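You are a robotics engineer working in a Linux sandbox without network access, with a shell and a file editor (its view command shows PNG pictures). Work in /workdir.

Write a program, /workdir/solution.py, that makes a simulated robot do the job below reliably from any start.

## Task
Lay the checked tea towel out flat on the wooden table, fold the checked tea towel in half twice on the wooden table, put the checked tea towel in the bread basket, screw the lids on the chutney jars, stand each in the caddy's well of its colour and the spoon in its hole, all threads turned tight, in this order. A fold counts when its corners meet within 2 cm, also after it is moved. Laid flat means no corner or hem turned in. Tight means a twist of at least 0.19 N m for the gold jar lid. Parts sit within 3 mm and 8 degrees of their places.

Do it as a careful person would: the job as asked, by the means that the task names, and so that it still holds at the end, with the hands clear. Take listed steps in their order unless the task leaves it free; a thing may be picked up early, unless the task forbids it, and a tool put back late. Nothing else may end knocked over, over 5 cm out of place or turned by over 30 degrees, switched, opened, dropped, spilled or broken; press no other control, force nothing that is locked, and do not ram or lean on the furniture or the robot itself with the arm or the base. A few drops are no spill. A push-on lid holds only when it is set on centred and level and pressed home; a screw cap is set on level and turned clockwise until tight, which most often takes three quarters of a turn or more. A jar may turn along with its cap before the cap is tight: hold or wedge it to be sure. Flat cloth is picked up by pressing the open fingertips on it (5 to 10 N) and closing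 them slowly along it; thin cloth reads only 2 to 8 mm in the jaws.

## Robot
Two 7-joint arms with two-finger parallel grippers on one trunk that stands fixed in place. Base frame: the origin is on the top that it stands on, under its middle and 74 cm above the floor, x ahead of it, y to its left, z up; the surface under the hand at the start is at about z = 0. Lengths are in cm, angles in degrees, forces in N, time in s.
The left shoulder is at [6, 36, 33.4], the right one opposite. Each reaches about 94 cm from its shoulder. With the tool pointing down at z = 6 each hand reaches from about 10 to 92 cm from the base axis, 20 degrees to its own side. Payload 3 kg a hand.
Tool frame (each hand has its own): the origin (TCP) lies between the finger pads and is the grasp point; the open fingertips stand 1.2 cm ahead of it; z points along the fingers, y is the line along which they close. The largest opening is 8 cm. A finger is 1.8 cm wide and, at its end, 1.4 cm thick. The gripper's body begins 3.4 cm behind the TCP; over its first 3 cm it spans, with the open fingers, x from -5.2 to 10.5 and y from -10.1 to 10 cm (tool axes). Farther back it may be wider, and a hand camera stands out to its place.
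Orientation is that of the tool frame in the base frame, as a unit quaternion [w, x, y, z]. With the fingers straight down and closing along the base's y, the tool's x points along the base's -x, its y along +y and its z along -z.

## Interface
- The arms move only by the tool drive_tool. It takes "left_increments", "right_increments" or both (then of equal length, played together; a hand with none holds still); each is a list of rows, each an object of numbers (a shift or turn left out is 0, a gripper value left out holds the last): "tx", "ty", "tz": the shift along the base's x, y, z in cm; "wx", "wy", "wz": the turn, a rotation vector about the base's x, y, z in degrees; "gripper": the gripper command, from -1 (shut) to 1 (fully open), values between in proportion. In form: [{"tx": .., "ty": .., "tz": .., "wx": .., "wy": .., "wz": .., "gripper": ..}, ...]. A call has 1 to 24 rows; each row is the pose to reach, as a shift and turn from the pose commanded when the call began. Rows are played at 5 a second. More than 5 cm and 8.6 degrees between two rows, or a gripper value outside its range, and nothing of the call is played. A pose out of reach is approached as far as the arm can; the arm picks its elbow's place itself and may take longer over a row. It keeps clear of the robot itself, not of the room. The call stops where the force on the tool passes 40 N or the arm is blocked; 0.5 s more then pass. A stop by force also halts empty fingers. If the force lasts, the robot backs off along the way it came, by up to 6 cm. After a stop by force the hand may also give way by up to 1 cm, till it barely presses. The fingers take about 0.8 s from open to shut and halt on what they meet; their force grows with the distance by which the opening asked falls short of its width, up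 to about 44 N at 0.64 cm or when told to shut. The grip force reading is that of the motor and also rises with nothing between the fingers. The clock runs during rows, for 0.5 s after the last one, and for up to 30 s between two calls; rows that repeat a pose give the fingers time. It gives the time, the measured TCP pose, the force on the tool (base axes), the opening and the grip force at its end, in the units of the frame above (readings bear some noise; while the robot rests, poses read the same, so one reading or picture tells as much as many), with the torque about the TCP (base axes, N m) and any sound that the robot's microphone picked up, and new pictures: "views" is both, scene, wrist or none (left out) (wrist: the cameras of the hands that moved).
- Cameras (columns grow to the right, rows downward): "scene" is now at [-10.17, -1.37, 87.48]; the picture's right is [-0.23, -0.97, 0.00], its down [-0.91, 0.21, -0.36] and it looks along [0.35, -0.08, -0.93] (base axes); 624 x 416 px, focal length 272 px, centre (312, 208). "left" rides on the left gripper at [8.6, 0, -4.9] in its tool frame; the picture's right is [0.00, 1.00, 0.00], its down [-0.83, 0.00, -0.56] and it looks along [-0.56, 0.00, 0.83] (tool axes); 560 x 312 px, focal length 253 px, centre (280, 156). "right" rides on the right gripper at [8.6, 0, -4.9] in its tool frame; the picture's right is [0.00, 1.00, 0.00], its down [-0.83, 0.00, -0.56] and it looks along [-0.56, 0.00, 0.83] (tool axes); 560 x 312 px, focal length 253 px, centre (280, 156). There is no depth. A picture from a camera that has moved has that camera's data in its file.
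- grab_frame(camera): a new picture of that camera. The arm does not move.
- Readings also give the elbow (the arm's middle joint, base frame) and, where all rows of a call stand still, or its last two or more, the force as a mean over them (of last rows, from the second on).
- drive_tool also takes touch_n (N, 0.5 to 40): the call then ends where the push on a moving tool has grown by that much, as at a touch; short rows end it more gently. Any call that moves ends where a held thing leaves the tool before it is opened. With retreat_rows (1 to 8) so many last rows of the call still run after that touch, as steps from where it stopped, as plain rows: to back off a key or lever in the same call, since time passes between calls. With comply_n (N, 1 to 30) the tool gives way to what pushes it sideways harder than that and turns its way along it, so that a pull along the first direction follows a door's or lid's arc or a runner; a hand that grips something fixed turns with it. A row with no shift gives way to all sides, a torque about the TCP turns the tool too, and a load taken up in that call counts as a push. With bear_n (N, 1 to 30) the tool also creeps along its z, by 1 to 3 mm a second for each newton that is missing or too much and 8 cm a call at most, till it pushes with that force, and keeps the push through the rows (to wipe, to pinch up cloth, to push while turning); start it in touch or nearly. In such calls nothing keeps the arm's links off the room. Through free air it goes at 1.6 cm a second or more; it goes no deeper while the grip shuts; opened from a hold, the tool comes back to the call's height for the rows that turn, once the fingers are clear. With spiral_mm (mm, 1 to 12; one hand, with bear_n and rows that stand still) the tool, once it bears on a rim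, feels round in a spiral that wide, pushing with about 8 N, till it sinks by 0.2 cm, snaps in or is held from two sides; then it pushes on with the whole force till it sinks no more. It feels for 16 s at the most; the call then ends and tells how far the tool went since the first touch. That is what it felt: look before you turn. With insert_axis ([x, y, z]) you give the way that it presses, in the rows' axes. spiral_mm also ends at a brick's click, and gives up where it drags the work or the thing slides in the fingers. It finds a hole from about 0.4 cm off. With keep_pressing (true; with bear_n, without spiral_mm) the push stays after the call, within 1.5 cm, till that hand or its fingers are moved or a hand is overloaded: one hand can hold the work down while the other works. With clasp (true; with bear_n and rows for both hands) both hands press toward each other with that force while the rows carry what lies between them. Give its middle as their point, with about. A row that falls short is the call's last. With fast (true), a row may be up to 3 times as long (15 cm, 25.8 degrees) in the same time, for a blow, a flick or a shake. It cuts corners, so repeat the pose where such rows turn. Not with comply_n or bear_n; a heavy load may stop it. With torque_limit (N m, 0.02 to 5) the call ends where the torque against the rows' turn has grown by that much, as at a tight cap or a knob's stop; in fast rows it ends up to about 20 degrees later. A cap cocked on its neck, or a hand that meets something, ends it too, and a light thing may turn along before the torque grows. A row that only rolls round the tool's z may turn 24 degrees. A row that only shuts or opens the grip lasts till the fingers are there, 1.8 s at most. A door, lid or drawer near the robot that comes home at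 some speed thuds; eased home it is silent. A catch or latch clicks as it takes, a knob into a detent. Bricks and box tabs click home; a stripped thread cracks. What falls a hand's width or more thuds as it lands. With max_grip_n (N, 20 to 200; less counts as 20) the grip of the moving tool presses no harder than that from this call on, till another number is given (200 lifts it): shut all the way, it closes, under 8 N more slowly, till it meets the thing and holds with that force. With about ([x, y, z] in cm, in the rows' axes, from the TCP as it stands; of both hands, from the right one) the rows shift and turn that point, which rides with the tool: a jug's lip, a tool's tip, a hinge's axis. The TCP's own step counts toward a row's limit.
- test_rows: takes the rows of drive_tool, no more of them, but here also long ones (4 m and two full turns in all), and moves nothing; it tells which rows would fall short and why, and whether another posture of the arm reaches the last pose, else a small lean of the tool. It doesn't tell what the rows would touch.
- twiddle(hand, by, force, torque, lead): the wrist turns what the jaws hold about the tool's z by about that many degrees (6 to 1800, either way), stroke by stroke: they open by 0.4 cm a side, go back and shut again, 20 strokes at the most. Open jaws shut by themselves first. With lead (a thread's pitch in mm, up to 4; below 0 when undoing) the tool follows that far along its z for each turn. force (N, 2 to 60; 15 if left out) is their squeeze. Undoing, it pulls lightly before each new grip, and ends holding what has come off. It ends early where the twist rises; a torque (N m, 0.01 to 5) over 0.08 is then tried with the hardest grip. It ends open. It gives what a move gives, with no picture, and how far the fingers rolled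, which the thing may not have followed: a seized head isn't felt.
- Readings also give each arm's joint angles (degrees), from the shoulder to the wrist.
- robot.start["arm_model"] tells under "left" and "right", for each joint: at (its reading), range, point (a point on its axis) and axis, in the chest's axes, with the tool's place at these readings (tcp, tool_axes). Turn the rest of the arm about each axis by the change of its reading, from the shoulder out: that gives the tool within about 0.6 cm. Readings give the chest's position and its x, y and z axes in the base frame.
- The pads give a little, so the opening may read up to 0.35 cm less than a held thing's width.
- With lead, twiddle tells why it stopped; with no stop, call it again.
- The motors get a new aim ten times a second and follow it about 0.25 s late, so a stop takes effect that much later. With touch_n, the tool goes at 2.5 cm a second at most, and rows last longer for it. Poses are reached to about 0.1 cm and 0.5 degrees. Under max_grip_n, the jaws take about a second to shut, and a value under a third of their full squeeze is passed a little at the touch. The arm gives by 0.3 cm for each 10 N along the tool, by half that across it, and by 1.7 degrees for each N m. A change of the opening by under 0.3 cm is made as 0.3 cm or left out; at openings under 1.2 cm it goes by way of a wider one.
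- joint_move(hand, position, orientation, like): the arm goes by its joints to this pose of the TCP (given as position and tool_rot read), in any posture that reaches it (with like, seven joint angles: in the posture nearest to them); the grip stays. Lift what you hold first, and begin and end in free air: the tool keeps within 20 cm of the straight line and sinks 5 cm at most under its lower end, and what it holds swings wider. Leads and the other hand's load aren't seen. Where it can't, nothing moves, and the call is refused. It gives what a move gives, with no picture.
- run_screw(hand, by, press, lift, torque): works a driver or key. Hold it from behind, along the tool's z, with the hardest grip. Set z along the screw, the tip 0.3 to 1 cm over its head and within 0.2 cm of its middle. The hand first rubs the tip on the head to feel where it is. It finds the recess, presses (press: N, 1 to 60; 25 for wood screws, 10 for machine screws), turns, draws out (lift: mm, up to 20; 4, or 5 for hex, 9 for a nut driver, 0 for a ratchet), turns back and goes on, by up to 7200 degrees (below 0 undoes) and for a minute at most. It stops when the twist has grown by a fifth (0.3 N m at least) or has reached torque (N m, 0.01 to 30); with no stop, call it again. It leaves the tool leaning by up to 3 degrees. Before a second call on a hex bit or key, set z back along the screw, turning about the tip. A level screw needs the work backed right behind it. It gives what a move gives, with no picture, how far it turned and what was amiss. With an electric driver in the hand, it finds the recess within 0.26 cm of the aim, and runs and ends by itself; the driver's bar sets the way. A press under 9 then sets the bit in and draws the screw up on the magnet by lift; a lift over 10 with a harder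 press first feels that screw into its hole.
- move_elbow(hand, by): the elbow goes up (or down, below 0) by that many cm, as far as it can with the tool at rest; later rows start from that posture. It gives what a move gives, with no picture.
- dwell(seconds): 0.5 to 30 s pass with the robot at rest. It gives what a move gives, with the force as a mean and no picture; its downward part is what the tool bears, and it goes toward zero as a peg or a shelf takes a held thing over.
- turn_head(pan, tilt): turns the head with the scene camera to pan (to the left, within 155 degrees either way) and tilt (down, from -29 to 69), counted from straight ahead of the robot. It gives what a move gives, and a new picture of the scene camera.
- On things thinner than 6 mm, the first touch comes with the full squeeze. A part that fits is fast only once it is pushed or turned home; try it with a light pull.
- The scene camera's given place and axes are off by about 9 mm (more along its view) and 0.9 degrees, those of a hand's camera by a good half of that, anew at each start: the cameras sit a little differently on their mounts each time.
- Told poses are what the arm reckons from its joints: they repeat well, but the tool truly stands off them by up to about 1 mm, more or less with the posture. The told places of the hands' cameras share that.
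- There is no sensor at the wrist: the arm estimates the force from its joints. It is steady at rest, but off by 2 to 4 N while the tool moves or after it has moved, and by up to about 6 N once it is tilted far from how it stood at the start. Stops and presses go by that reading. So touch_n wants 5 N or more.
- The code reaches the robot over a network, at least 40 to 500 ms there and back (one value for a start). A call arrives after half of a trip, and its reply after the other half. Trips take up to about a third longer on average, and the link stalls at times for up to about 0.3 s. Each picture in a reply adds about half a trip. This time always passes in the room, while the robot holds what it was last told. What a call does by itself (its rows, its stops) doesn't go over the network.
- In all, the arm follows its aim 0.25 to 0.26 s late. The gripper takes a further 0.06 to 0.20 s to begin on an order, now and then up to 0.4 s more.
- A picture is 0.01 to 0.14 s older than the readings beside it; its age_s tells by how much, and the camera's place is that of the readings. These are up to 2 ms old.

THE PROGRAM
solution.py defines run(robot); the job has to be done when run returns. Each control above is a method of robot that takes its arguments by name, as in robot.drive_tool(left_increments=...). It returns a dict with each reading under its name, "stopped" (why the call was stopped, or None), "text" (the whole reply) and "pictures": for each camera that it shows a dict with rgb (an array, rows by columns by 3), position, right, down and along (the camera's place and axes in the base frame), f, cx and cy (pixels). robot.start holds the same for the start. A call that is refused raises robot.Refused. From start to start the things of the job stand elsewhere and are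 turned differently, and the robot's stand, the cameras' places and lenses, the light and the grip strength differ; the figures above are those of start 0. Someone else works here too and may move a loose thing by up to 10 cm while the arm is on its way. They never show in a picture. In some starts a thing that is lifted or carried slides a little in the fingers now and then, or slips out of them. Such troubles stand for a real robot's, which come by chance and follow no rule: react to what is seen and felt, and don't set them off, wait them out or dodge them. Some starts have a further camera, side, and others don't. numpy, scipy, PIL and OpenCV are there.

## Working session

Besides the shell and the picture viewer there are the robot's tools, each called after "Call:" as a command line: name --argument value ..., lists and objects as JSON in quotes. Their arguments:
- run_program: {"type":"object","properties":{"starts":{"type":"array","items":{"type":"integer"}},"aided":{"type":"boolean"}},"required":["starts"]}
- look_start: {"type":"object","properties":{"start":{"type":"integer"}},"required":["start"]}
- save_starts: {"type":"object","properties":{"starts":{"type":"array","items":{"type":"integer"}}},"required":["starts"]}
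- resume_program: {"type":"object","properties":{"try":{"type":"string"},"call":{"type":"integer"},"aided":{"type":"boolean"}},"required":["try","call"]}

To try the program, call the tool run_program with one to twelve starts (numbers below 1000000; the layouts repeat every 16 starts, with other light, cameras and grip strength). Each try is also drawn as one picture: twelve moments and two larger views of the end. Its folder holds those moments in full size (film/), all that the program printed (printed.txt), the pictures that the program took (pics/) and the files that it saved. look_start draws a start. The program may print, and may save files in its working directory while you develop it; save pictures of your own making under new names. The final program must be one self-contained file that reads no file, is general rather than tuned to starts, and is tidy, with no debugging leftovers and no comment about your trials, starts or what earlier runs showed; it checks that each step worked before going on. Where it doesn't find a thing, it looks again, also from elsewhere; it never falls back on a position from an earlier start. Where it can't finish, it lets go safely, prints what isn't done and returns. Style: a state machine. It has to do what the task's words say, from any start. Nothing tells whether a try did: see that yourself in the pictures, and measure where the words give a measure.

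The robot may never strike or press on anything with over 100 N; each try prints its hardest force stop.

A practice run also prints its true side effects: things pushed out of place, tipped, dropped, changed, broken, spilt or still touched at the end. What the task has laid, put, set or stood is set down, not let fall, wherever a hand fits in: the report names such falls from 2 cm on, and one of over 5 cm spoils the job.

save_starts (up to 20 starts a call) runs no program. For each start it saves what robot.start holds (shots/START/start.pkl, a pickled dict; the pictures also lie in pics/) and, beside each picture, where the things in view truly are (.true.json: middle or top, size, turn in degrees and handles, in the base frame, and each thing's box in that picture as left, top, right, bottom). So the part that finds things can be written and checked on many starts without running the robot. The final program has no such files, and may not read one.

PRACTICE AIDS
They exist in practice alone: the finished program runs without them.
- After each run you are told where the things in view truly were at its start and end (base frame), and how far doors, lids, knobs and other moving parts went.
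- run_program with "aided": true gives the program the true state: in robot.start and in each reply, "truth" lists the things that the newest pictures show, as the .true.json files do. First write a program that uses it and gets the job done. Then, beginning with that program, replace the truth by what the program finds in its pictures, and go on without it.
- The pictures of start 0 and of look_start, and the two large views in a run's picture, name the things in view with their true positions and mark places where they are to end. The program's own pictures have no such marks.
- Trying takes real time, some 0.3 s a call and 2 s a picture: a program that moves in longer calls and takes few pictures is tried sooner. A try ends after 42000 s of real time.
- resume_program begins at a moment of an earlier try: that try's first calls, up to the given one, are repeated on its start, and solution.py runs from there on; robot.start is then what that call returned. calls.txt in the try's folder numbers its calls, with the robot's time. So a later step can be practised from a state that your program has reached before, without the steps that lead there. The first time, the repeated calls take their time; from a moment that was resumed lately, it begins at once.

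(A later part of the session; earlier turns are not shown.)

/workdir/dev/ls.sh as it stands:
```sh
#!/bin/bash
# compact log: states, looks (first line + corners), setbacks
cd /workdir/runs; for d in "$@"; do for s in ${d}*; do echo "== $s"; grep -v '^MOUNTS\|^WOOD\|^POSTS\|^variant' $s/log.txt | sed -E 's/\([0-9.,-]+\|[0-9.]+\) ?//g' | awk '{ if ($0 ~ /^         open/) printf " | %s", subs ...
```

```bash
cd /workdir && dev/ls.sh 092 093; cat src/f_robot.py; cat dev/r5.py; cat dev/flib.py
```

```text
== 092_start3

['090_start3', '2', '1', '160', 'fold2c(T,off=4.6)']
   look l True [47.4  29.25] 16.3x39.9 y-0.3 s0.81 e0.89  | open 0.51 top 1.4 [[55.5,10.0,0.1],[55.7,9.9,0.3],[55.7,48.4,0.1],[55.3,48.4,0.1]] 
  F [-3.7  0.5  8.7] 1.41 1.4159766789802395
  F [ 0.7 -5.4 11.4] 0.17
  stack w 0.17
   pinched open 0.50 top 3.3 [[55.2,9.6,0.5],[55.4,11.0,3.3],[55.7,48.5,0.1],[55.3,48.4,0.1]] SPREAD 38.91
   near open 0.38 top 8.4 [[62.6,22.5,0.1],[55.8,42.9,8.1],[55.7,48.5,0.1],[55.3,48.4,0.1]] SPREAD 26.91
   placed open 0.36 top 3.8 [[63.1,25.5,0.1],[55.6,47.1,3.4],[55.6,48.5,0.1],[55.2,48.5,0.1]] SPREAD 24.32
   look l True [49.1  35.74] 19.3x26.4 y0.9 s6.08 e0.12  | open 0.36 top 3.6 [[63.2,25.5,0.1],[54.9,48.4,0.8],[55.7,48.6,0.1],[55.2,48.5,0.1]] SPREAD 24.37
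call 185
end call 185
== 093_start3

['090_start3', '2', '1', '160', 'fold2c(T,off=3.0,tilt=44,z=5.8)']
   look l True [47.39 29.13] 16.3x39.9 y-0.4 s0.79 e0.88  | open 0.51 top 1.4 [[55.5,10.0,0.1],[55.7,9.9,0.3],[55.7,48.4,0.1],[55.3,48.4,0.1]] 
  F [-3.8 -0.6  6.2] 1.41 1.4159766789802395
  F [-0.9 -3.1 12.6] 0.17
  stack w 0.17
   pinched open 0.50 top 3.3 [[55.1,9.4,0.6],[55.4,9.8,2.2],[55.7,48.5,0.1],[55.3,48.4,0.1]] SPREAD 39.11
   near open 0.36 top 8.2 [[62.3,27.3,0.1],[55.6,42.9,7.6],[55.7,48.5,0.1],[55.3,48.4,0.1]] SPREAD 22.23
   placed open 0.34 top 5.9 [[63.1,31.0,0.1],[55.6,47.5,4.6],[55.7,48.5,0.1],[55.2,48.5,0.1]] SPREAD 19.20
   look l True [49.29 36.82] 19.9x24.2 y-0.1 s6.72 e0.20  | open 0.35 top 3.2 [[63.2,31.0,0.1],[55.0,48.8,0.8],[55.8,48.5,0.1],[55.2,48.5,0.1]] SPREAD 19.61
call 185
end call 185


# ---------------------------------------------------------------- planning moves

FINGERTIP = 1.24  # how far the TCP stands over what the fingertips touch
STACK = 0.3  # how thick the towel is under a finger once it is folded twice
PARKED = {"left": pose((48, 40), 30, -20), "right": pose((38, -52), 30, 30)}
HUB = {"left": pose((32, 10), 22, -60), "right": pose((25, 6), 18, 80)}
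ROBOT_POSTS = [(6, 36, 9.5, 60), (6, -36, 9.5, 60), (0, 0, 7.5, 90)]  # x, y, radius and height
WRIST_POINTS = [(*(radius * toward(angle)), z) for angle in range(0, 360, 30)
                for radius, z in ((4.5, -11), (5, -16), (6, -21), (6, -27))]
WALL = 78.3
STAND_FRONT, STAND_END, STAND_TOP, STAND_SLOPE = 50.0, 3.0, 26.6, 2.1  # the wedge that is left to the leaflet


def hand_points(opening):
    """Points on the outside of the fingers, the gripper's body and its camera, in tool axes."""
    fingers = [(x, side * (opening / 2 + y), z) for side in (-1, 1) for x in (-0.9, 0.9)
               for z, thickness in ((1.2, 1.4), (-1.0, 2.0), (-3.4, 2.8)) for y in (0, thickness)]
    body = [(x, y, z) for x in (-3.2, 0, 3.2) for y in np.linspace(-10.2, 10.2, 11) for z in (-3.4, -10)]
    camera = [(x, y, -4.7) for x in (-5.4, 5.5, 8, 10.9) for y in (-2, 0, 2)]
    return np.array(fingers + body + camera)


def clearance(p, opening, posts):
    """The least gap between the hand at this pose and a number of upright posts."""
    points, posts = rotation(p).apply(hand_points(opening)) + p[:3], np.array(posts + ROBOT_POSTS)
    beside = np.linalg.norm(points[:, None, :2] - posts[:, :2], axis=2) - posts[:, 2]
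    return float(np.maximum(beside, points[:, None, 2] - posts[:, 3]).min())


def room_at_back(p):
    """The least gap between the hand and wrist at this pose and the wall or the leaflet before it."""
    x, y, z = (rotation(p).apply(np.r_[hand_points(5.0), WRIST_POINTS]) + p[:3]).T
    before = (z - STAND_SLOPE * (x - STAND_FRONT)) / math.hypot(1, STAND_SLOPE)
    return float(min(np.max([y - STAND_END, z - STAND_TOP, before], axis=0).min(), WALL - x.max()))


def contact_height(p, layers):
    """How high the TCP stands when the fingertips meet so many layers of cloth."""
    lean = math.radians(abs(p[4]))
    return FINGERTIP * math.cos(lean) + 0.9 * math.sin(lean) + 0.1 + 0.06 * layers


class Worker(Arms):
    """The arms together with their cameras."""

    def __init__(self, robot):
        super().__init__(robot)
        self.lenses = {hand: Lens() for hand in HANDS}

    def view(self, hand):
        return View(self.call("grab_frame", camera=hand)["pictures"][hand], self.lenses[hand])

    def route(self, hand, goal, over):
        """A clear way to the goal that stays at the height `over` or above and is in reach, or None."""
        now = self.pose(hand)
        rise, arrive = (at_height(p, max(p[2], over)) for p in (now, goal))
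        hub = at_height(HUB[hand], max(HUB[hand][2], over))
        margin = min(3.0, room_at_back(now), room_at_back(goal)) - 0.3
        aside = shifted(now, 16 * unit(SHOULDER[hand] + (25, 0) - now[:2]), 4)
        before = pose((min(goal[0], STAND_FRONT - 8), goal[1]), *arrive[2:])
        for path in ([rise, arrive, goal], [rise, pose(hub, hub[2], *now[3:]), hub, before, arrive, goal],
                     [shifted(now, z=4), aside, at_height(aside, max(aside[2], over)), arrive, goal]):
            passed = np.concatenate([np.linspace(a, b, 15) for a, b in zip(path, path[1:])])
            if min(map(room_at_back, passed)) > margin and self.reaches(hand, path):
                return path
        return None

    def travel(self, hand, goals, over=16.0, **options):
        """Goes to the first of these poses that can be reached, and returns it."""
        for goal in np.atleast_2d(goals):
            path = self.route(hand, goal, over)
            if path is not None:
                with contextlib.suppress(OutOfReach):
                    self.move(**{hand: path}, **options)
                    return goal
        raise OutOfReach(f"the {hand} hand cannot reach {np.round(np.atleast_2d(goals)[0], 1).tolist()}")

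    def look_down(self, hand, xy, height, lean=-22.0, over=16.0):
        """A picture from straight above a place."""
        side = 1 if hand == "right" else -1
        self.travel(hand, [view_pose(xy, height, side * yaw, lean) for yaw in (45, 10, 80, -25, 120)], over)
        return self.view(hand)

    def feel_down(self, hand, z, step=0.5, force=6):
        """Lowers the hand toward this height till it touches something; returns the height where it stands."""
        self.move(**{hand: at_height(self.pose(hand), z)}, step=step, touch_n=force)
        return self.pose(hand)[2]

    def holds(self, hand, least, most):
        return least < self.width(hand) < most and self.reading[hand + "_gripper_force"] > 2

    def park(self, hand):
        if norm(self.pose(hand)[:3] - PARKED[hand][:3]) > 1:
            self.travel(hand, PARKED[hand], over=22.0)

    def pinch(self, grasps, opening, layers=1):
        """Presses the open fingertips on flat cloth and closes them slowly along it; tells whether they hold it."""
        touch = {hand: contact_height(p, layers) for hand, p in grasps.items()}
        self.press_down({hand: at_height(p, touch[hand]) for hand, p in grasps.items()}, opening)
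        rise = {hand: float(np.clip(self.pose(hand)[2] - touch[hand], -0.15, 0.6)) for hand in grasps}
        for _ in range(3):
            widths = np.r_[np.linspace(opening, 0, math.ceil(opening / 0.72) + 1)[1:], 0, 0]
            if self.play({hand: [{"gripper": gripper_value(width), "tx": 0.001 * i, "tz": rise[hand]}
                                 for i, width in enumerate(widths)] for hand in grasps}):
                break
            opening, rise = max(0.1, *(self.width(hand) for hand in grasps)), dict.fromkeys(grasps, -0.1)
        self.move(**{hand: at_height(self.pose(hand), touch[hand] + 2.0) for hand in grasps}, opening=0, step=1.5)
        return all(self.has_cloth(hand) for hand in grasps)

    def press_down(self, touching, opening):
        """Eases the open fingertips down to a little below these poses, where they bear with about 7 N."""
        self.move(**{hand: shifted(p, z=2.5) for hand, p in touching.items()}, opening=opening, step=3.0)
        descent = [{"tz": z - 2.5} for z in (1.5, 0.8, 0.45, 0.3, 0.2, 0.1, 0.0, -0.1, -0.2, -0.27, -0.27)]
        self.play(dict.fromkeys(touching, descent))

    def pinch_stack(self, hand, pin, yaw, opening):
        """Turns the folded edge of a stack up into the jaws.

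        One finger pins the stack at `pin`; the other, to the left of `yaw`, scrapes along the table toward it.
        """
        def at(width):
            roll = math.atan2(STACK, max(width, 1.5) + 1.4)
            return pose(pin + max(width, 0.8) / 2 * toward(yaw + 90),
                        FINGERTIP + STACK + 0.05 - width / 2 * math.sin(roll), yaw, 0, -math.degrees(roll))

        self.press_down({hand: at(opening)}, opening)
        widths = np.r_[np.linspace(opening, 0, 9)[1:], 0, 0]
        rows = rows_along([at_height(at(opening), self.pose(hand)[2])] + [shifted(at(w), z=-0.27) for w in widths])
        self.play({hand: [dict(row, gripper=gripper_value(w), tx=row["tx"] + 0.001 * i)
                          for i, (row, w) in enumerate(zip(rows, widths))]})
        self.move(**{hand: pose(self.pose(hand), 3.5, yaw)}, opening=0, step=1.5)

    def has_cloth(self, hand):
        return self.holds(hand, 0.1, 2.5)

    def check_cloth(self, *hands):
        for hand in hands:
            if not self.has_cloth(hand):
                raise Setback(f"the {hand} hand has no hold on the towel")

    def carry(self, step=3.0, **paths):
        self.move(step=step, opening=0, **paths)
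        self.check_cloth(*paths)

    def release(self, hands, opening=3.5, z=12.0):
        """Opens the fingers and raises the hands straight up."""
        self.play({hand: [{"gripper": gripper_value(opening)}] for hand in hands})
        self.move(**{hand: at_height(self.pose(hand), max(z, self.pose(hand)[2])) for hand in hands})
def run(robot):
    hooks(); globals()['instrument'] = lambda *a: None
    w, J, T, spec = restore(robot)
    try: exec(' '.join(spec) or '_wt(T, T.survey, T.survey, 8)')
    except Setback as e: log("SETBACK", e)
    log('end call', NCALL[0])
def spreadc():
    t = true('towel')
    if not t: return ''
    c = np.array(t[0]['own_corners']); return 'SPREAD %.2f' % np.linalg.norm(c[:, None] - c, axis=2).max()
def see(w, tag):
    w.call('grab_frame', camera='scene'); log('  ', tag, tw(), spreadc())
def grab(T, lift=9, zs=(7.5, 5.8, 4.2), span=12.0, lean=36, inset=1.8, op=5.5):
    worker, box = T.worker, T.box
    first = box.point(inset - box.depth / 2, 0); second = first + span * box.ahead
    worker.move(left=[pose((55, 44), 32, -90), pose((55, 44), 22, box.yaw - 180, lean)], opening=5.5)
    grasp = T.hover({"right": pose(first, 0, box.yaw)}, op)["right"]
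    worker.pinch({"right": grasp}, op, layers=2)
    worker.move(right=pose(first, lift, box.yaw, 12), step=1.5, opening=0)
    worker.move(left=pose(second + 0.5 * box.ahead, 14, box.yaw - 180, lean))
    for z in zs:
        worker.move(left=pose(second, z, box.yaw - 180, lean), step=2.0, opening=5.5)
        worker.grip("left", 0)
        if worker.holds("left", 0.33, 2.5): break
        worker.grip("left", 5.5)
    return first, second
def pair(stations, span=12):
    return {hand: [pose(vec(x, y) + side * (span - 0.15) / 2 * toward(turn), z, turn - 90 - 90 * side, lean, side * tilt)
                   for x, y, z, turn, tilt in stations] for hand, side, lean in (("left", 1, 24), ("right", -1, 14))}
def fold2(T, lift, zs, tilt=44, shift=0.25, y=24.0, span=12, **k):
    w = T.worker; T.misfit(HALVED); box = T.box; box.centre = box.point(0, -shift)
    first, second = grab(T, lift, zs, span, **k); middle = (first + second) / 2
    w.carry(**pair([(*middle, 10, box.yaw, 0), (middle[0], y, 24, box.yaw, 0), (52, y, 24, 90, 0), (72, y, 22, 90, tilt)], span), step=2.5)
    w.move(**pair([(x, y, z, 90, tilt) for x, z in ((69, 19.2), (61, 18), (55, 15), (50, 10), (46.5, 6.3))], span), step=2.0, opening=0)
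    w.play({h: [{"gripper": gripper_value(2.5)}] for h in HANDS})
    w.move(**{h: [shifted(w.pose(h), (-1.5, 0), 1.5), pose(w.pose(h)[:2] - (1.5, 0), 14, *w.pose(h)[3:5], 0)] for h in HANDS})
    T.find_towel(); see(w, 'FOLDED'); log('call', NCALL[0])
def basket_truth():
    b = [t for t in true('basket') if 'centre' in t][0]; return np.array(b['centre'][:2]), nearest_turn(b['yaw'] + 90, 0, 180)
def transfer1(T, way):
    w = T.worker; T.misfit(QUARTERED); box = T.box; see(w, ''); c, turn = basket_truth(); w.park('left')
    g = T.hover({'right': pose(box.point(EDGE_INSET - 2.5 - box.depth / 2, 0), 0, box.yaw + 90)}, 5.0)
    w.pinch(g, 5.0, layers=4, sweep=box.ahead); p = w.pose('right')
    w.carry(right=[pose(p, 6, p[3], p[4], -20), pose(p[:2] + 3 * box.ahead, 16, p[3], p[4], -40), pose(p[:2] + 8 * box.ahead, 26, 90, 0, -45)], step=2.5); w.view('right')
    S = [(-14, 25, 45), (-14, 20.5, 45), (-9, 19.5, 45), (-3, 15, 45), (5, 8.5, 42), (10, 6.3, 40)]
    if way < 0: P = [pose(c - u * toward(turn), z, turn + 90, 15, -t) for u, z, t in S]; via = [pose((38, 5), 27, 90, 0, -45), pose((36, -35), 27, 90, 15, -45)]
    else: P = [pose(c + u * toward(turn), z, turn - 90, -15, -t) for u, z, t in S]; via = [pose((38, 5), 27, 80, 0, -45), pose((36, -45), 27, -20, 0, -45), pose((22, -60), 27, -80, -15, -45)]
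    log('reach', w.reaches('right', via + P))
    w.carry(right=via + P[:1]); w.view('right'); w.carry(right=P[1:3], step=2.0); w.view('right'); w.carry(right=P[3:], step=2.0)
    w.play({'right': [{"gripper": gripper_value(2.5)}]}); p = w.pose('right')
    w.move(right=[shifted(p, way * 1.5 * toward(turn), 2.5), shifted(p, way * 1.5 * toward(turn), 12)]); see(w, 'BASKET')
def stack_pinch(w, hand, p, opening, outward, stay, thick=0.42):
    """p: level pose; outward: unit xy toward the outer finger; stay: 1 outer stays, 0 symmetric"""
    side = np.sign(outward @ toward(p[3] + 90))
    def at(k, dz):
        r = math.atan2(thick, k + 1.4)
        return pose(p[:2] + stay * outward * (opening - max(k, .8)) / 2, FINGERTIP + (k / 2 + 1.4) * math.sin(r) + dz, p[3], p[4], -side * math.degrees(r))
    w.move(**{hand: at(opening, 2.5)}, opening=opening); a = at(opening, 2.5)
    w.play({hand: rows_along([a] + [at(opening, z) for z in (1.5, .8, .45, .3, .2, .1, 0, -.1, -.2, -.27, -.27)])}); log('  F', w.force(hand), w.pose(hand))
    ks = np.r_[np.linspace(opening, 0, 9)[1:], 0, 0]
    rows = rows_along([at(opening, 0)] + [at(k, 0) for k in ks])
    for i, (r, k) in enumerate(zip(rows, ks)): r['gripper'] = gripper_value(k); r['tx'] += .001 * i
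    w.play({hand: rows}); log('  F', w.force(hand), w.width(hand))
    w.move(**{hand: at_height(w.pose(hand), 3.5)}, opening=0, step=1.5); log('  w', w.width(hand))
def test5(T, stay, side=5.0):
    w = T.worker; T.misfit(QUARTERED); box = T.box; see(w, 'before')
    g = T.hover({'left': pose(box.point(box.depth / 2 - (5.0 - 3), box.breadth / 2 - side), 0, box.yaw - 90)}, 6)['left']
    stack_pinch(w, 'left', g, 6.0, box.ahead, stay); p = w.pose('left'); w.view('left'); see(w, 'pinched')
    w.carry(left=[shifted(at_height(p, 15), -4 * box.ahead), pose(p[:2] - 14 * box.ahead, 25, -90)], step=2.5); w.view('left')
    y = p[1]; P = lambda x, z, t: pose((x, y), z, -90, 0, t)
    w.carry(left=[P(43, 22, 0), P(45, 18, 0), P(54, 14, 0), P(63, 5, 0), P(66, 2.6, 0)], step=2.0); w.view('left')
    w.play({'left': [{"tx": k / 2, "gripper": gripper_value(k)} for k in (0, 1.25, 2.5, 3.5, 4.5, 4.5)]})
    w.release(['left'], 4.5); T.find_towel(); see(w, 'END')
P = dict(low=2.0, lift=5.5, dz=0.3)
```

```bash
cd /workdir && ls runs/093_start3/pics | head -40; cat dev/mont.py; cat dev/montr.py; cat src/a_base.py; cat src/d_towel.py
```

```text
197_left.json
197_left.png
200_left.json
200_left.png
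206_left.json
206_left.png
207_scene.json
207_scene.png
209_left.json
209_left.png
211_left.json
211_left.png
212_scene.json
212_scene.png
214_left.json
214_left.png
215_scene.json
215_scene.png
220_left.json
220_left.png
import sys, cv2, numpy as np
# usage: mont.py out cols scale files...
out, cols, sc = sys.argv[1], int(sys.argv[2]), float(sys.argv[3])
ims=[]
for f in sys.argv[4:]:
    im=cv2.imread(f); im=cv2.resize(im,None,fx=sc,fy=sc,interpolation=cv2.INTER_CUBIC if sc>1 else cv2.INTER_AREA)
    cv2.putText(im,'/'.join(f.split('/')[-3::2])[-34:],(3,12),0,0.4,(255,255,0),1); ims.append(im)
H=max(i.shape[0] for i in ims); W=max(i.shape[1] for i in ims)
ims=[cv2.copyMakeBorder(i,0,H-i.shape[0],0,W-i.shape[1],0) for i in ims]
while len(ims)%cols: ims.append(np.zeros_like(ims[0]))
cv2.imwrite(out,np.vstack([np.hstack(ims[i:i+cols]) for i in range(0,len(ims),cols)]))
import sys,cv2,subprocess
fs=[]
for i,f in enumerate(sys.argv[4:]):
    im=cv2.imread(f)
    if 'scene' not in f: im=im[::-1,::-1]
    import os; d='/tmp/r/'+f.split('/')[-3]+'/pics'; os.makedirs(d,exist_ok=True); g=d+'/'+f.split('/')[-1]; cv2.imwrite(g,im); fs.append(g)
subprocess.run(['python3','/workdir/dev/mont.py']+sys.argv[1:4]+fs)
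"""Folds the tea towel into the bread basket, closes the chutney jars and fills the caddy.

Lengths are in cm, angles in degrees and forces in N, all in the base frame. A pose is
[x, y, z, yaw, lean, roll]: with the last three at zero the fingers point down and close along y;
lean tips them toward the heading `yaw` (away from the hand camera), roll toward `yaw` + 90.
"""
import contextlib
import itertools
import math

import cv2
import numpy as np
from scipy import ndimage
from scipy.optimize import least_squares
from scipy.spatial.transform import Rotation

HANDS = ("left", "right")
SHOULDER = {"left": np.array([6.0, 36.0]), "right": np.array([6.0, -36.0])}
MID_YAW = {"left": -45.0, "right": 45.0}  # middle of the wrist's range, counted from the arm's heading
YAW_RANGE = 158.0
MAX_ROWS = 24
ROW_KEYS = ("tx", "ty", "tz", "wx", "wy", "wz")


class Setback(Exception):
    """A step did not work as planned; the state machine looks again and repeats it."""


class OutOfReach(Setback):
    """A hand did not get to a pose."""


# ---------------------------------------------------------------- geometry

def vec(*values):
    return np.array(values, float)


def norm(v):
    return float(np.linalg.norm(v))


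def unit(v):
    return np.asarray(v, float) / max(norm(v), 1e-9)


def heading(v):
    return math.degrees(math.atan2(v[1], v[0]))


def toward(angle):
    return vec(math.cos(math.radians(angle)), math.sin(math.radians(angle)))


def left_of(v):
    return vec(-v[1], v[0])


def nearest_turn(angle, wanted, period=360.0):
    """The angle, changed by whole periods, that lies nearest to `wanted`."""
    return (angle - wanted + period / 2) % period - period / 2 + wanted


def pose(xy, z, yaw=0.0, lean=0.0, roll=0.0):
    return vec(xy[0], xy[1], z, yaw, lean, roll)


def shifted(p, xy=(0.0, 0.0), z=0.0, yaw=0.0):
    return p + pose(xy, z, yaw)


def at_height(p, z):
    return pose(p, z, *p[3:])


def rotation(p):
    return Rotation.from_euler("ZXY", [p[3], p[5], 180.0 - p[4]], degrees=True)


def mid_yaw(hand, xy):
    """The yaw at which the wrist stands in the middle of its range over this place."""
    return heading(np.asarray(xy[:2]) - SHOULDER[hand]) + MID_YAW[hand]


def gripper_value(opening):
    return float(np.clip(opening / 4.0 - 1.0, -1.0, 1.0))


def rows_along(poses, opening=None):
    """The rows that lead from the first of these poses through the others."""
    rows, turn = [], np.zeros(3)
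    for p in poses[1:]:
        short = (rotation(p) * rotation(poses[0]).inv()).as_rotvec(degrees=True)
        turn = min((short + 360 * k * unit(short) for k in (-1, 0, 1)), key=lambda t, last=turn: norm(t - last))
        rows.append(dict(zip(ROW_KEYS, map(float, np.r_[p[:3] - poses[0][:3], turn]))))
        if opening is not None:
            rows[-1]["gripper"] = gripper_value(opening)
    return rows


# ---------------------------------------------------------------- motion

class Arms:
    """Moves the hands through poses and keeps the newest readings."""

    def __init__(self, robot):
        self.robot = robot
        self.reading = robot.start

    def call(self, name, **arguments):
        try:
            reply = getattr(self.robot, name)(**arguments)
        except self.robot.Refused as refusal:
            raise Setback(f"{name} was refused: {refusal}") from refusal
        if "left_position" in reply:
            self.reading = reply
        return reply

    def rotation(self, hand):
        w, x, y, z = self.reading[hand + "_tool_rot"]
        return Rotation.from_quat([x, y, z, w])

    def pose(self, hand):
        position = self.reading[hand + "_position"]
        yaw, roll, pitch = self.rotation(hand).as_euler("ZXY", degrees=True)
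        return vec(*position, nearest_turn(yaw, mid_yaw(hand, position)), nearest_turn(180.0 - pitch, 0.0), roll)

    def width(self, hand):
        return self.reading[hand + "_width"]

    def force(self, hand):
        return np.array(self.reading[hand + "_ft_force"], float)

    def stopped_by(self, words):
        return words in (self.reading["stopped"] or "")

    def play(self, rows, **options):
        """Plays raw rows, given for each hand; tells whether all of them were played."""
        increments = {hand + "_increments": list(hand_rows) for hand, hand_rows in rows.items()}
        return not self.call("drive_tool", **increments, **options)["stopped"]

    def _steps(self, paths, step):
        """Cuts the hands' paths into equally many poses that are short enough for a row each."""
        steps = {hand: [self.pose(hand)] for hand in paths}
        for index in range(max(len(path) for path in paths.values())):
            goals = [path[min(index, len(path) - 1)] for path in paths.values()]
            changes = [goal - steps[hand][-1] for hand, goal in zip(paths, goals)]
            count = math.ceil(max(max(norm(c[:3]) / step, np.abs(c[3:]).sum() / 8.3, 1e-3) for c in changes))
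            for hand, change in zip(paths, changes):
                start = steps[hand][-1]
                steps[hand] += [start + change * i / count for i in range(1, count + 1)]
        return steps

    def move(self, step=4.5, opening=None, touch_n=None, max_grip_n=None, **paths):
        """Moves each named hand to a pose or through a list of poses.

        Returns True on arrival and False where `touch_n` ended the move; any other stop is a setback.
        """
        paths = {hand: np.atleast_2d(np.array(path, float)) for hand, path in paths.items()}
        options = {key: value for key, value in (("touch_n", touch_n), ("max_grip_n", max_grip_n)) if value}
        steps = self._steps(paths, step)
        for first in range(0, len(next(iter(steps.values()))) - 1, MAX_ROWS):
            chunk = {hand: poses[first:first + MAX_ROWS + 1] for hand, poses in steps.items()}
            if not self.play({hand: rows_along(poses, opening) for hand, poses in chunk.items()}, **options):
                if touch_n and self.stopped_by("as was asked"):
                    return False
                raise Setback(self.reading["stopped"].split(";")[0])
            for hand, poses in chunk.items():
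                now = self.pose(hand)
                if norm(now[:3] - poses[-1][:3]) > 1.5 or (rotation(now) * rotation(poses[-1]).inv()).magnitude() > 0.15:
                    raise OutOfReach(f"the {hand} hand fell short of {np.round(poses[-1], 1).tolist()}")
        return True

    def lift(self, hand, z, **options):
        """Raises the hand straight up to this height, if it is lower."""
        if self.pose(hand)[2] < z - 0.2:
            self.move(**{hand: at_height(self.pose(hand), z)}, **options)

    def grip(self, hands, opening, **options):
        hands = [hands] if isinstance(hands, str) else hands
        self.play({hand: [{"gripper": gripper_value(opening)}] * 2 for hand in hands}, **options)

    def reaches(self, hand, path):
        """Tells whether the hand can follow this path from where it is."""
        corners = [self.pose(hand)] + list(np.atleast_2d(np.array(path, float)))
        poses = corners[:1]
        for a, b in zip(corners, corners[1:]):
            count = math.ceil(max(np.abs(b - a)[3:].sum() / 60.0, 1e-3))
            poses += [a + (b - a) * i / count for i in range(1, count + 1)]
        reply = self.robot.test_rows(**{hand + "_increments": rows_along(poses)})
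        return hand + " hand would fall short" not in reply


# ---------------------------------------------------------------- finding the towel

LENGTH, WIDTH, CHECK = 39.6, 31.5, 1.98
FINGER_ROW = 228  # a hand camera sees its own fingers below this row


class Corner:
    """A point of the towel's outline, the heading from it into the cloth, and how like a true corner it looks."""

    def __init__(self, xy, inward, likeness):
        self.xy, self.inward, self.likeness = xy, inward, likeness


class Rectangle:
    """A rectangle on the table; `ahead` is the direction of its sides that lies nearest to x."""

    def __init__(self, centre, yaw, depth, breadth):
        self.centre, self.yaw, self.depth, self.breadth = centre, yaw, depth, breadth
        self.ahead, self.left = toward(yaw), toward(yaw + 90)

    def point(self, ahead, left):
        return self.centre + np.multiply.outer(ahead, self.ahead) + np.multiply.outer(left, self.left)

    def corners(self):
        return self.point(self.depth / 2 * vec(-1, -1, 1, 1), self.breadth / 2 * vec(-1, 1, 1, -1))


def checks(along, across):
    """The redness of the weave at these distances from the outer edges of a red check."""
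    first, second = (np.clip(0.5 + 1.5 * np.sin(np.pi * d / CHECK), 0, 1) for d in (along, across))
    return 0.25 * (first + second) + 0.5 * first * second


def correlation(a, b):
    a, b = (x - x.mean(axis=-1, keepdims=True) for x in (a, b))
    return (a * b).sum(axis=-1) / np.sqrt((a * a).sum(axis=-1) * (b * b).sum(axis=-1) + 1e-9)


class Towel:
    """The towel as one picture shows it, mapped onto the level z. Its red checks tell it from other things."""

    def __init__(self, view, near, reach=32.0, z=0.15, last_row=FINGER_ROW):
        grid = self.grid = Grid(near - reach, near + reach, 0.14)
        colours = view.sample(grid.xy, z)
        seen = np.isfinite(colours[..., 0]) & (view.project(with_height(grid.xy, z))[..., 1] < last_row)
        red, yellow = (np.where(seen, tint, 0).astype(np.float32)
                       for tint in view.tint(cv2.GaussianBlur(np.nan_to_num(colours), (0, 0), 1.0)))
        self.redness = red
        spots = cv2.morphologyEx(((red > 0.12) & (red - yellow > 0.3)).astype(np.uint8), cv2.MORPH_OPEN, grid.disc(0.3))
        labels, count = ndimage.label(cv2.dilate(spots, grid.disc(2.2)))
        numbers = [ndimage.label(spots * (labels == label))[1] for label in range(1, count + 1)]
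        self.found = max(numbers, default=0) >= 3
        if not self.found:
            return
        mask = self.cloth_around(spots * (labels == 1 + np.argmax(numbers)), red, yellow, seen)
        contour = max(cv2.findContours(mask, cv2.RETR_EXTERNAL, cv2.CHAIN_APPROX_NONE)[0], key=cv2.contourArea)
        self.mask = cv2.drawContours(np.zeros_like(mask), [contour], 0, 1, cv2.FILLED)
        self.soft_mask = cv2.GaussianBlur(self.mask.astype(np.float32), (0, 0), 1.0)
        self.outline = grid.low + grid.cell * contour[:, 0]
        self.centre = grid.xy[self.mask > 0].mean(axis=0)
        self.area = self.mask.sum() * grid.cell ** 2
        self.in_sight = cv2.erode(seen.astype(np.uint8), grid.disc(0.7), borderValue=0)
        self.whole = bool(self.in_sight[contour[:, 0, 1], contour[:, 0, 0]].all())

    def cloth_around(self, spots, red, yellow, seen):
        """Cloth is less yellow than the wood next to it, even where that shines."""
        grid = self.grid
        distance = ndimage.distance_transform_edt(spots == 0) * grid.cell
        core = cv2.morphologyEx(spots, cv2.MORPH_CLOSE, grid.disc(2.4)) > 0
        shade = yellow - 0.6 * np.maximum(red - yellow - 0.15, 0)
        cloth = grid.mean_where(shade, core & (cv2.dilate(spots, grid.disc(0.3)) == 0), 2.0)
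        shade = np.minimum(shade - cloth, 0.3)
        wood = grid.mean_over(cv2.dilate(grid.mean_over(shade * seen, 0.4), grid.disc(1.5)), 0.8)
        for _ in range(3):
            mask = seen & (((shade < wood / 2) & (distance < 3.4)) | (core & (shade < 0.09)))
            mask = cv2.morphologyEx(mask.astype(np.uint8), cv2.MORPH_OPEN, grid.disc(0.15))
            bare = seen & (ndimage.binary_fill_holes(cv2.dilate(mask, grid.disc(0.3))) == 0) & (shade > 0.02)
            wood = grid.mean_where(shade, bare, 0.6)
        return mask

    def corners(self, least=0.72):
        """The true corners that lie flat and free, the clearest first."""
        cover = self.grid.at(self.grid.mean_over(self.mask, 2.0), self.outline)
        peaks = (cover == ndimage.minimum_filter1d(cover, 31, mode="wrap")) & (cover > 0.15) & (cover < 0.4)
        peaks &= self.grid.at(self.in_sight, self.outline) > 0.9
        fitted = sorted((self.fit_corner(xy) for xy in self.outline[peaks]), key=lambda corner: -corner.likeness)
        return [corner for i, corner in enumerate(fitted)
                if corner.likeness > least and all(norm(corner.xy - other.xy) > 2 for other in fitted[:i])]

    def inward_at(self, xy, radius):
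        close = (self.mask > 0) & (np.linalg.norm(self.grid.xy - xy, axis=2) < radius)
        return heading(self.grid.xy[close].mean(axis=0) - xy)

    def fit_corner(self, guess):
        """Fits two square edges to the outline here and compares the cloth between them with the weave."""
        steps = np.arange(0.3, 4.6, 0.3)
        rim = np.concatenate([np.c_[steps, 0 * steps + gap] for gap in (0.2, 0.45, -0.2, -0.45)])
        rim, side = np.r_[rim, rim[:, ::-1]], np.tile(np.sign(rim[:, 1]), 2)
        shifts, inward = np.arange(-0.75, 0.76, 0.15), self.inward_at(guess, 3.5)
        places = guess + np.array(list(itertools.product(shifts, shifts)))
        best = (-1.0,)
        for angle in inward + np.arange(-12, 12.1, 2):
            edges = np.array([toward(angle - 45), toward(angle + 45)])
            fits = (2 * self.grid.at(self.soft_mask, places[:, None] + rim @ edges) - 1) @ side / len(side)
            best = max(best, (fits.max(), angle, places[fits.argmax()], edges), key=lambda trial: trial[0])
        fit, angle, xy, edges = best
        patch = np.array(list(itertools.product(steps, steps)))
        weaves = np.array([checks(*(patch + CHECK * vec(*phase)).T) for phase in itertools.product((0, 1), (0, 1))])
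        return Corner(xy, angle, min(fit, correlation(weaves, self.grid.at(self.redness, xy + patch @ edges)).max()))

    def tip(self, direction):
        """The end of the towel in this direction: a true corner if one lies there, else its farthest point."""
        reach = self.outline @ direction
        corners = [corner for corner in self.corners(0.6) if corner.xy @ direction > reach.max() - 2.5]
        xy = self.outline[reach.argmax()]
        return corners[0] if corners else Corner(xy, self.inward_at(xy, 7.0), 0.0)

    def near_side(self):
        """The right and left ends of the longest straight stretch of the outline that faces the robot."""
        hull = cv2.convexHull(self.outline.astype(np.float32))
        points = cv2.approxPolyDP(hull, 0.9, True)[:, 0].astype(float)
        sides = [sorted(ends, key=lambda xy: xy[1]) for ends in zip(points, np.roll(points, 1, axis=0))]
        return max(sides, key=lambda ends: (ends[1][1] - ends[0][1]) * (ends[0][0] + ends[1][0] < 2 * self.centre[0]))

    def rectangle(self):
        """The rectangle along the outline's four sides, and how far the outline strays from it."""
        centre, _, angle = cv2.minAreaRect(self.outline.astype(np.float32))
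        centre, yaw = np.array(centre), nearest_turn(angle, 0.0, 90.0)
        for _ in range(3):
            local = (self.outline - centre) @ np.array([toward(yaw), toward(yaw + 90)]).T
            sides = np.c_[local, -local]
            nearest = (sides - sides.max(axis=0)).argmax(axis=1)
            offsets = np.array([np.median(sides[nearest == i, i]) for i in range(4)])
            across, gaps = (sides[np.arange(len(sides)), (nearest + k) % 4] for k in (1, 0))
            gaps = gaps - offsets[nearest]
            centre = centre + (offsets[:2] - offsets[2:]) / 2 @ np.array([toward(yaw), toward(yaw + 90)])
            yaw -= math.degrees(np.clip(gaps, -0.5, 0.5) @ across / (across @ across))
        box = Rectangle(centre, yaw, *(offsets[:2] + offsets[2:] + self.grid.cell))
        missing = max(np.linalg.norm(self.outline - corner, axis=1).min() for corner in box.corners())
        return box, max(np.abs(gaps).max(), missing - 0.3)

    def evenness(self, box):
        """How well the worst patch of the rectangle shows one regular weave that runs along its sides."""
        steps = np.arange(-2.8, 2.9, 0.4)
        patch = np.array(list(itertools.product(steps, steps)))
        phases = np.arange(0, 2 * CHECK, CHECK / 6)
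        weaves = np.array([checks(*(patch + phase).T) for phase in itertools.product(phases, phases)])
        spans = [np.linspace(3.4 - size / 2, size / 2 - 3.4, round(size / 3.5)) for size in (box.depth, box.breadth)]
        return min(correlation(weaves, self.grid.at(self.redness, box.point(*(patch + middle).T))).max()
                   for middle in itertools.product(*spans))
```

```bash
cd /workdir && python3 dev/montr.py /tmp/m.png 3 0.9 runs/093_start3/pics/{200,206,209,211,214,220}_left.png runs/092_start3/pics/{206,209,211}_left.png
```

```text
[ WARN:0@0.089] global loadsave.cpp:275 findDecoder imread_('runs/092_start3/pics/206_left.png'): can't open/read file: check file path/integrity
Traceback (most recent call last):
  File "/workdir/dev/montr.py", line 5, in <module>
    if 'scene' not in f: im=im[::-1,::-1]
                            ~~^^^^^^^^^^^
TypeError: 'NoneType' object is not subscriptable
```

View /tmp/m.png

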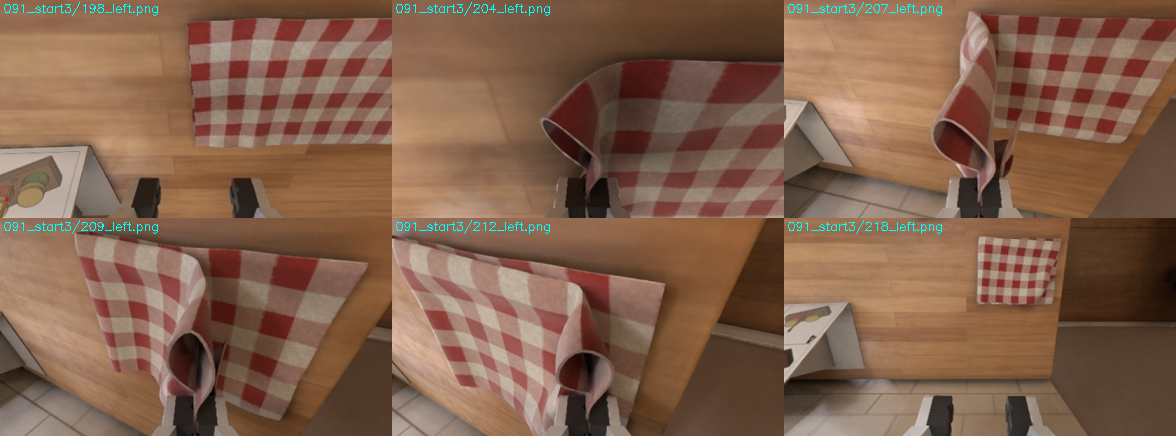

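```bash
cd /workdir && python3 dev/montr.py /tmp/m.png 4 0.7 runs/093_start3/pics/*_left.png runs/092_start3/pics/*_left.png
```

```text
(no output)
```

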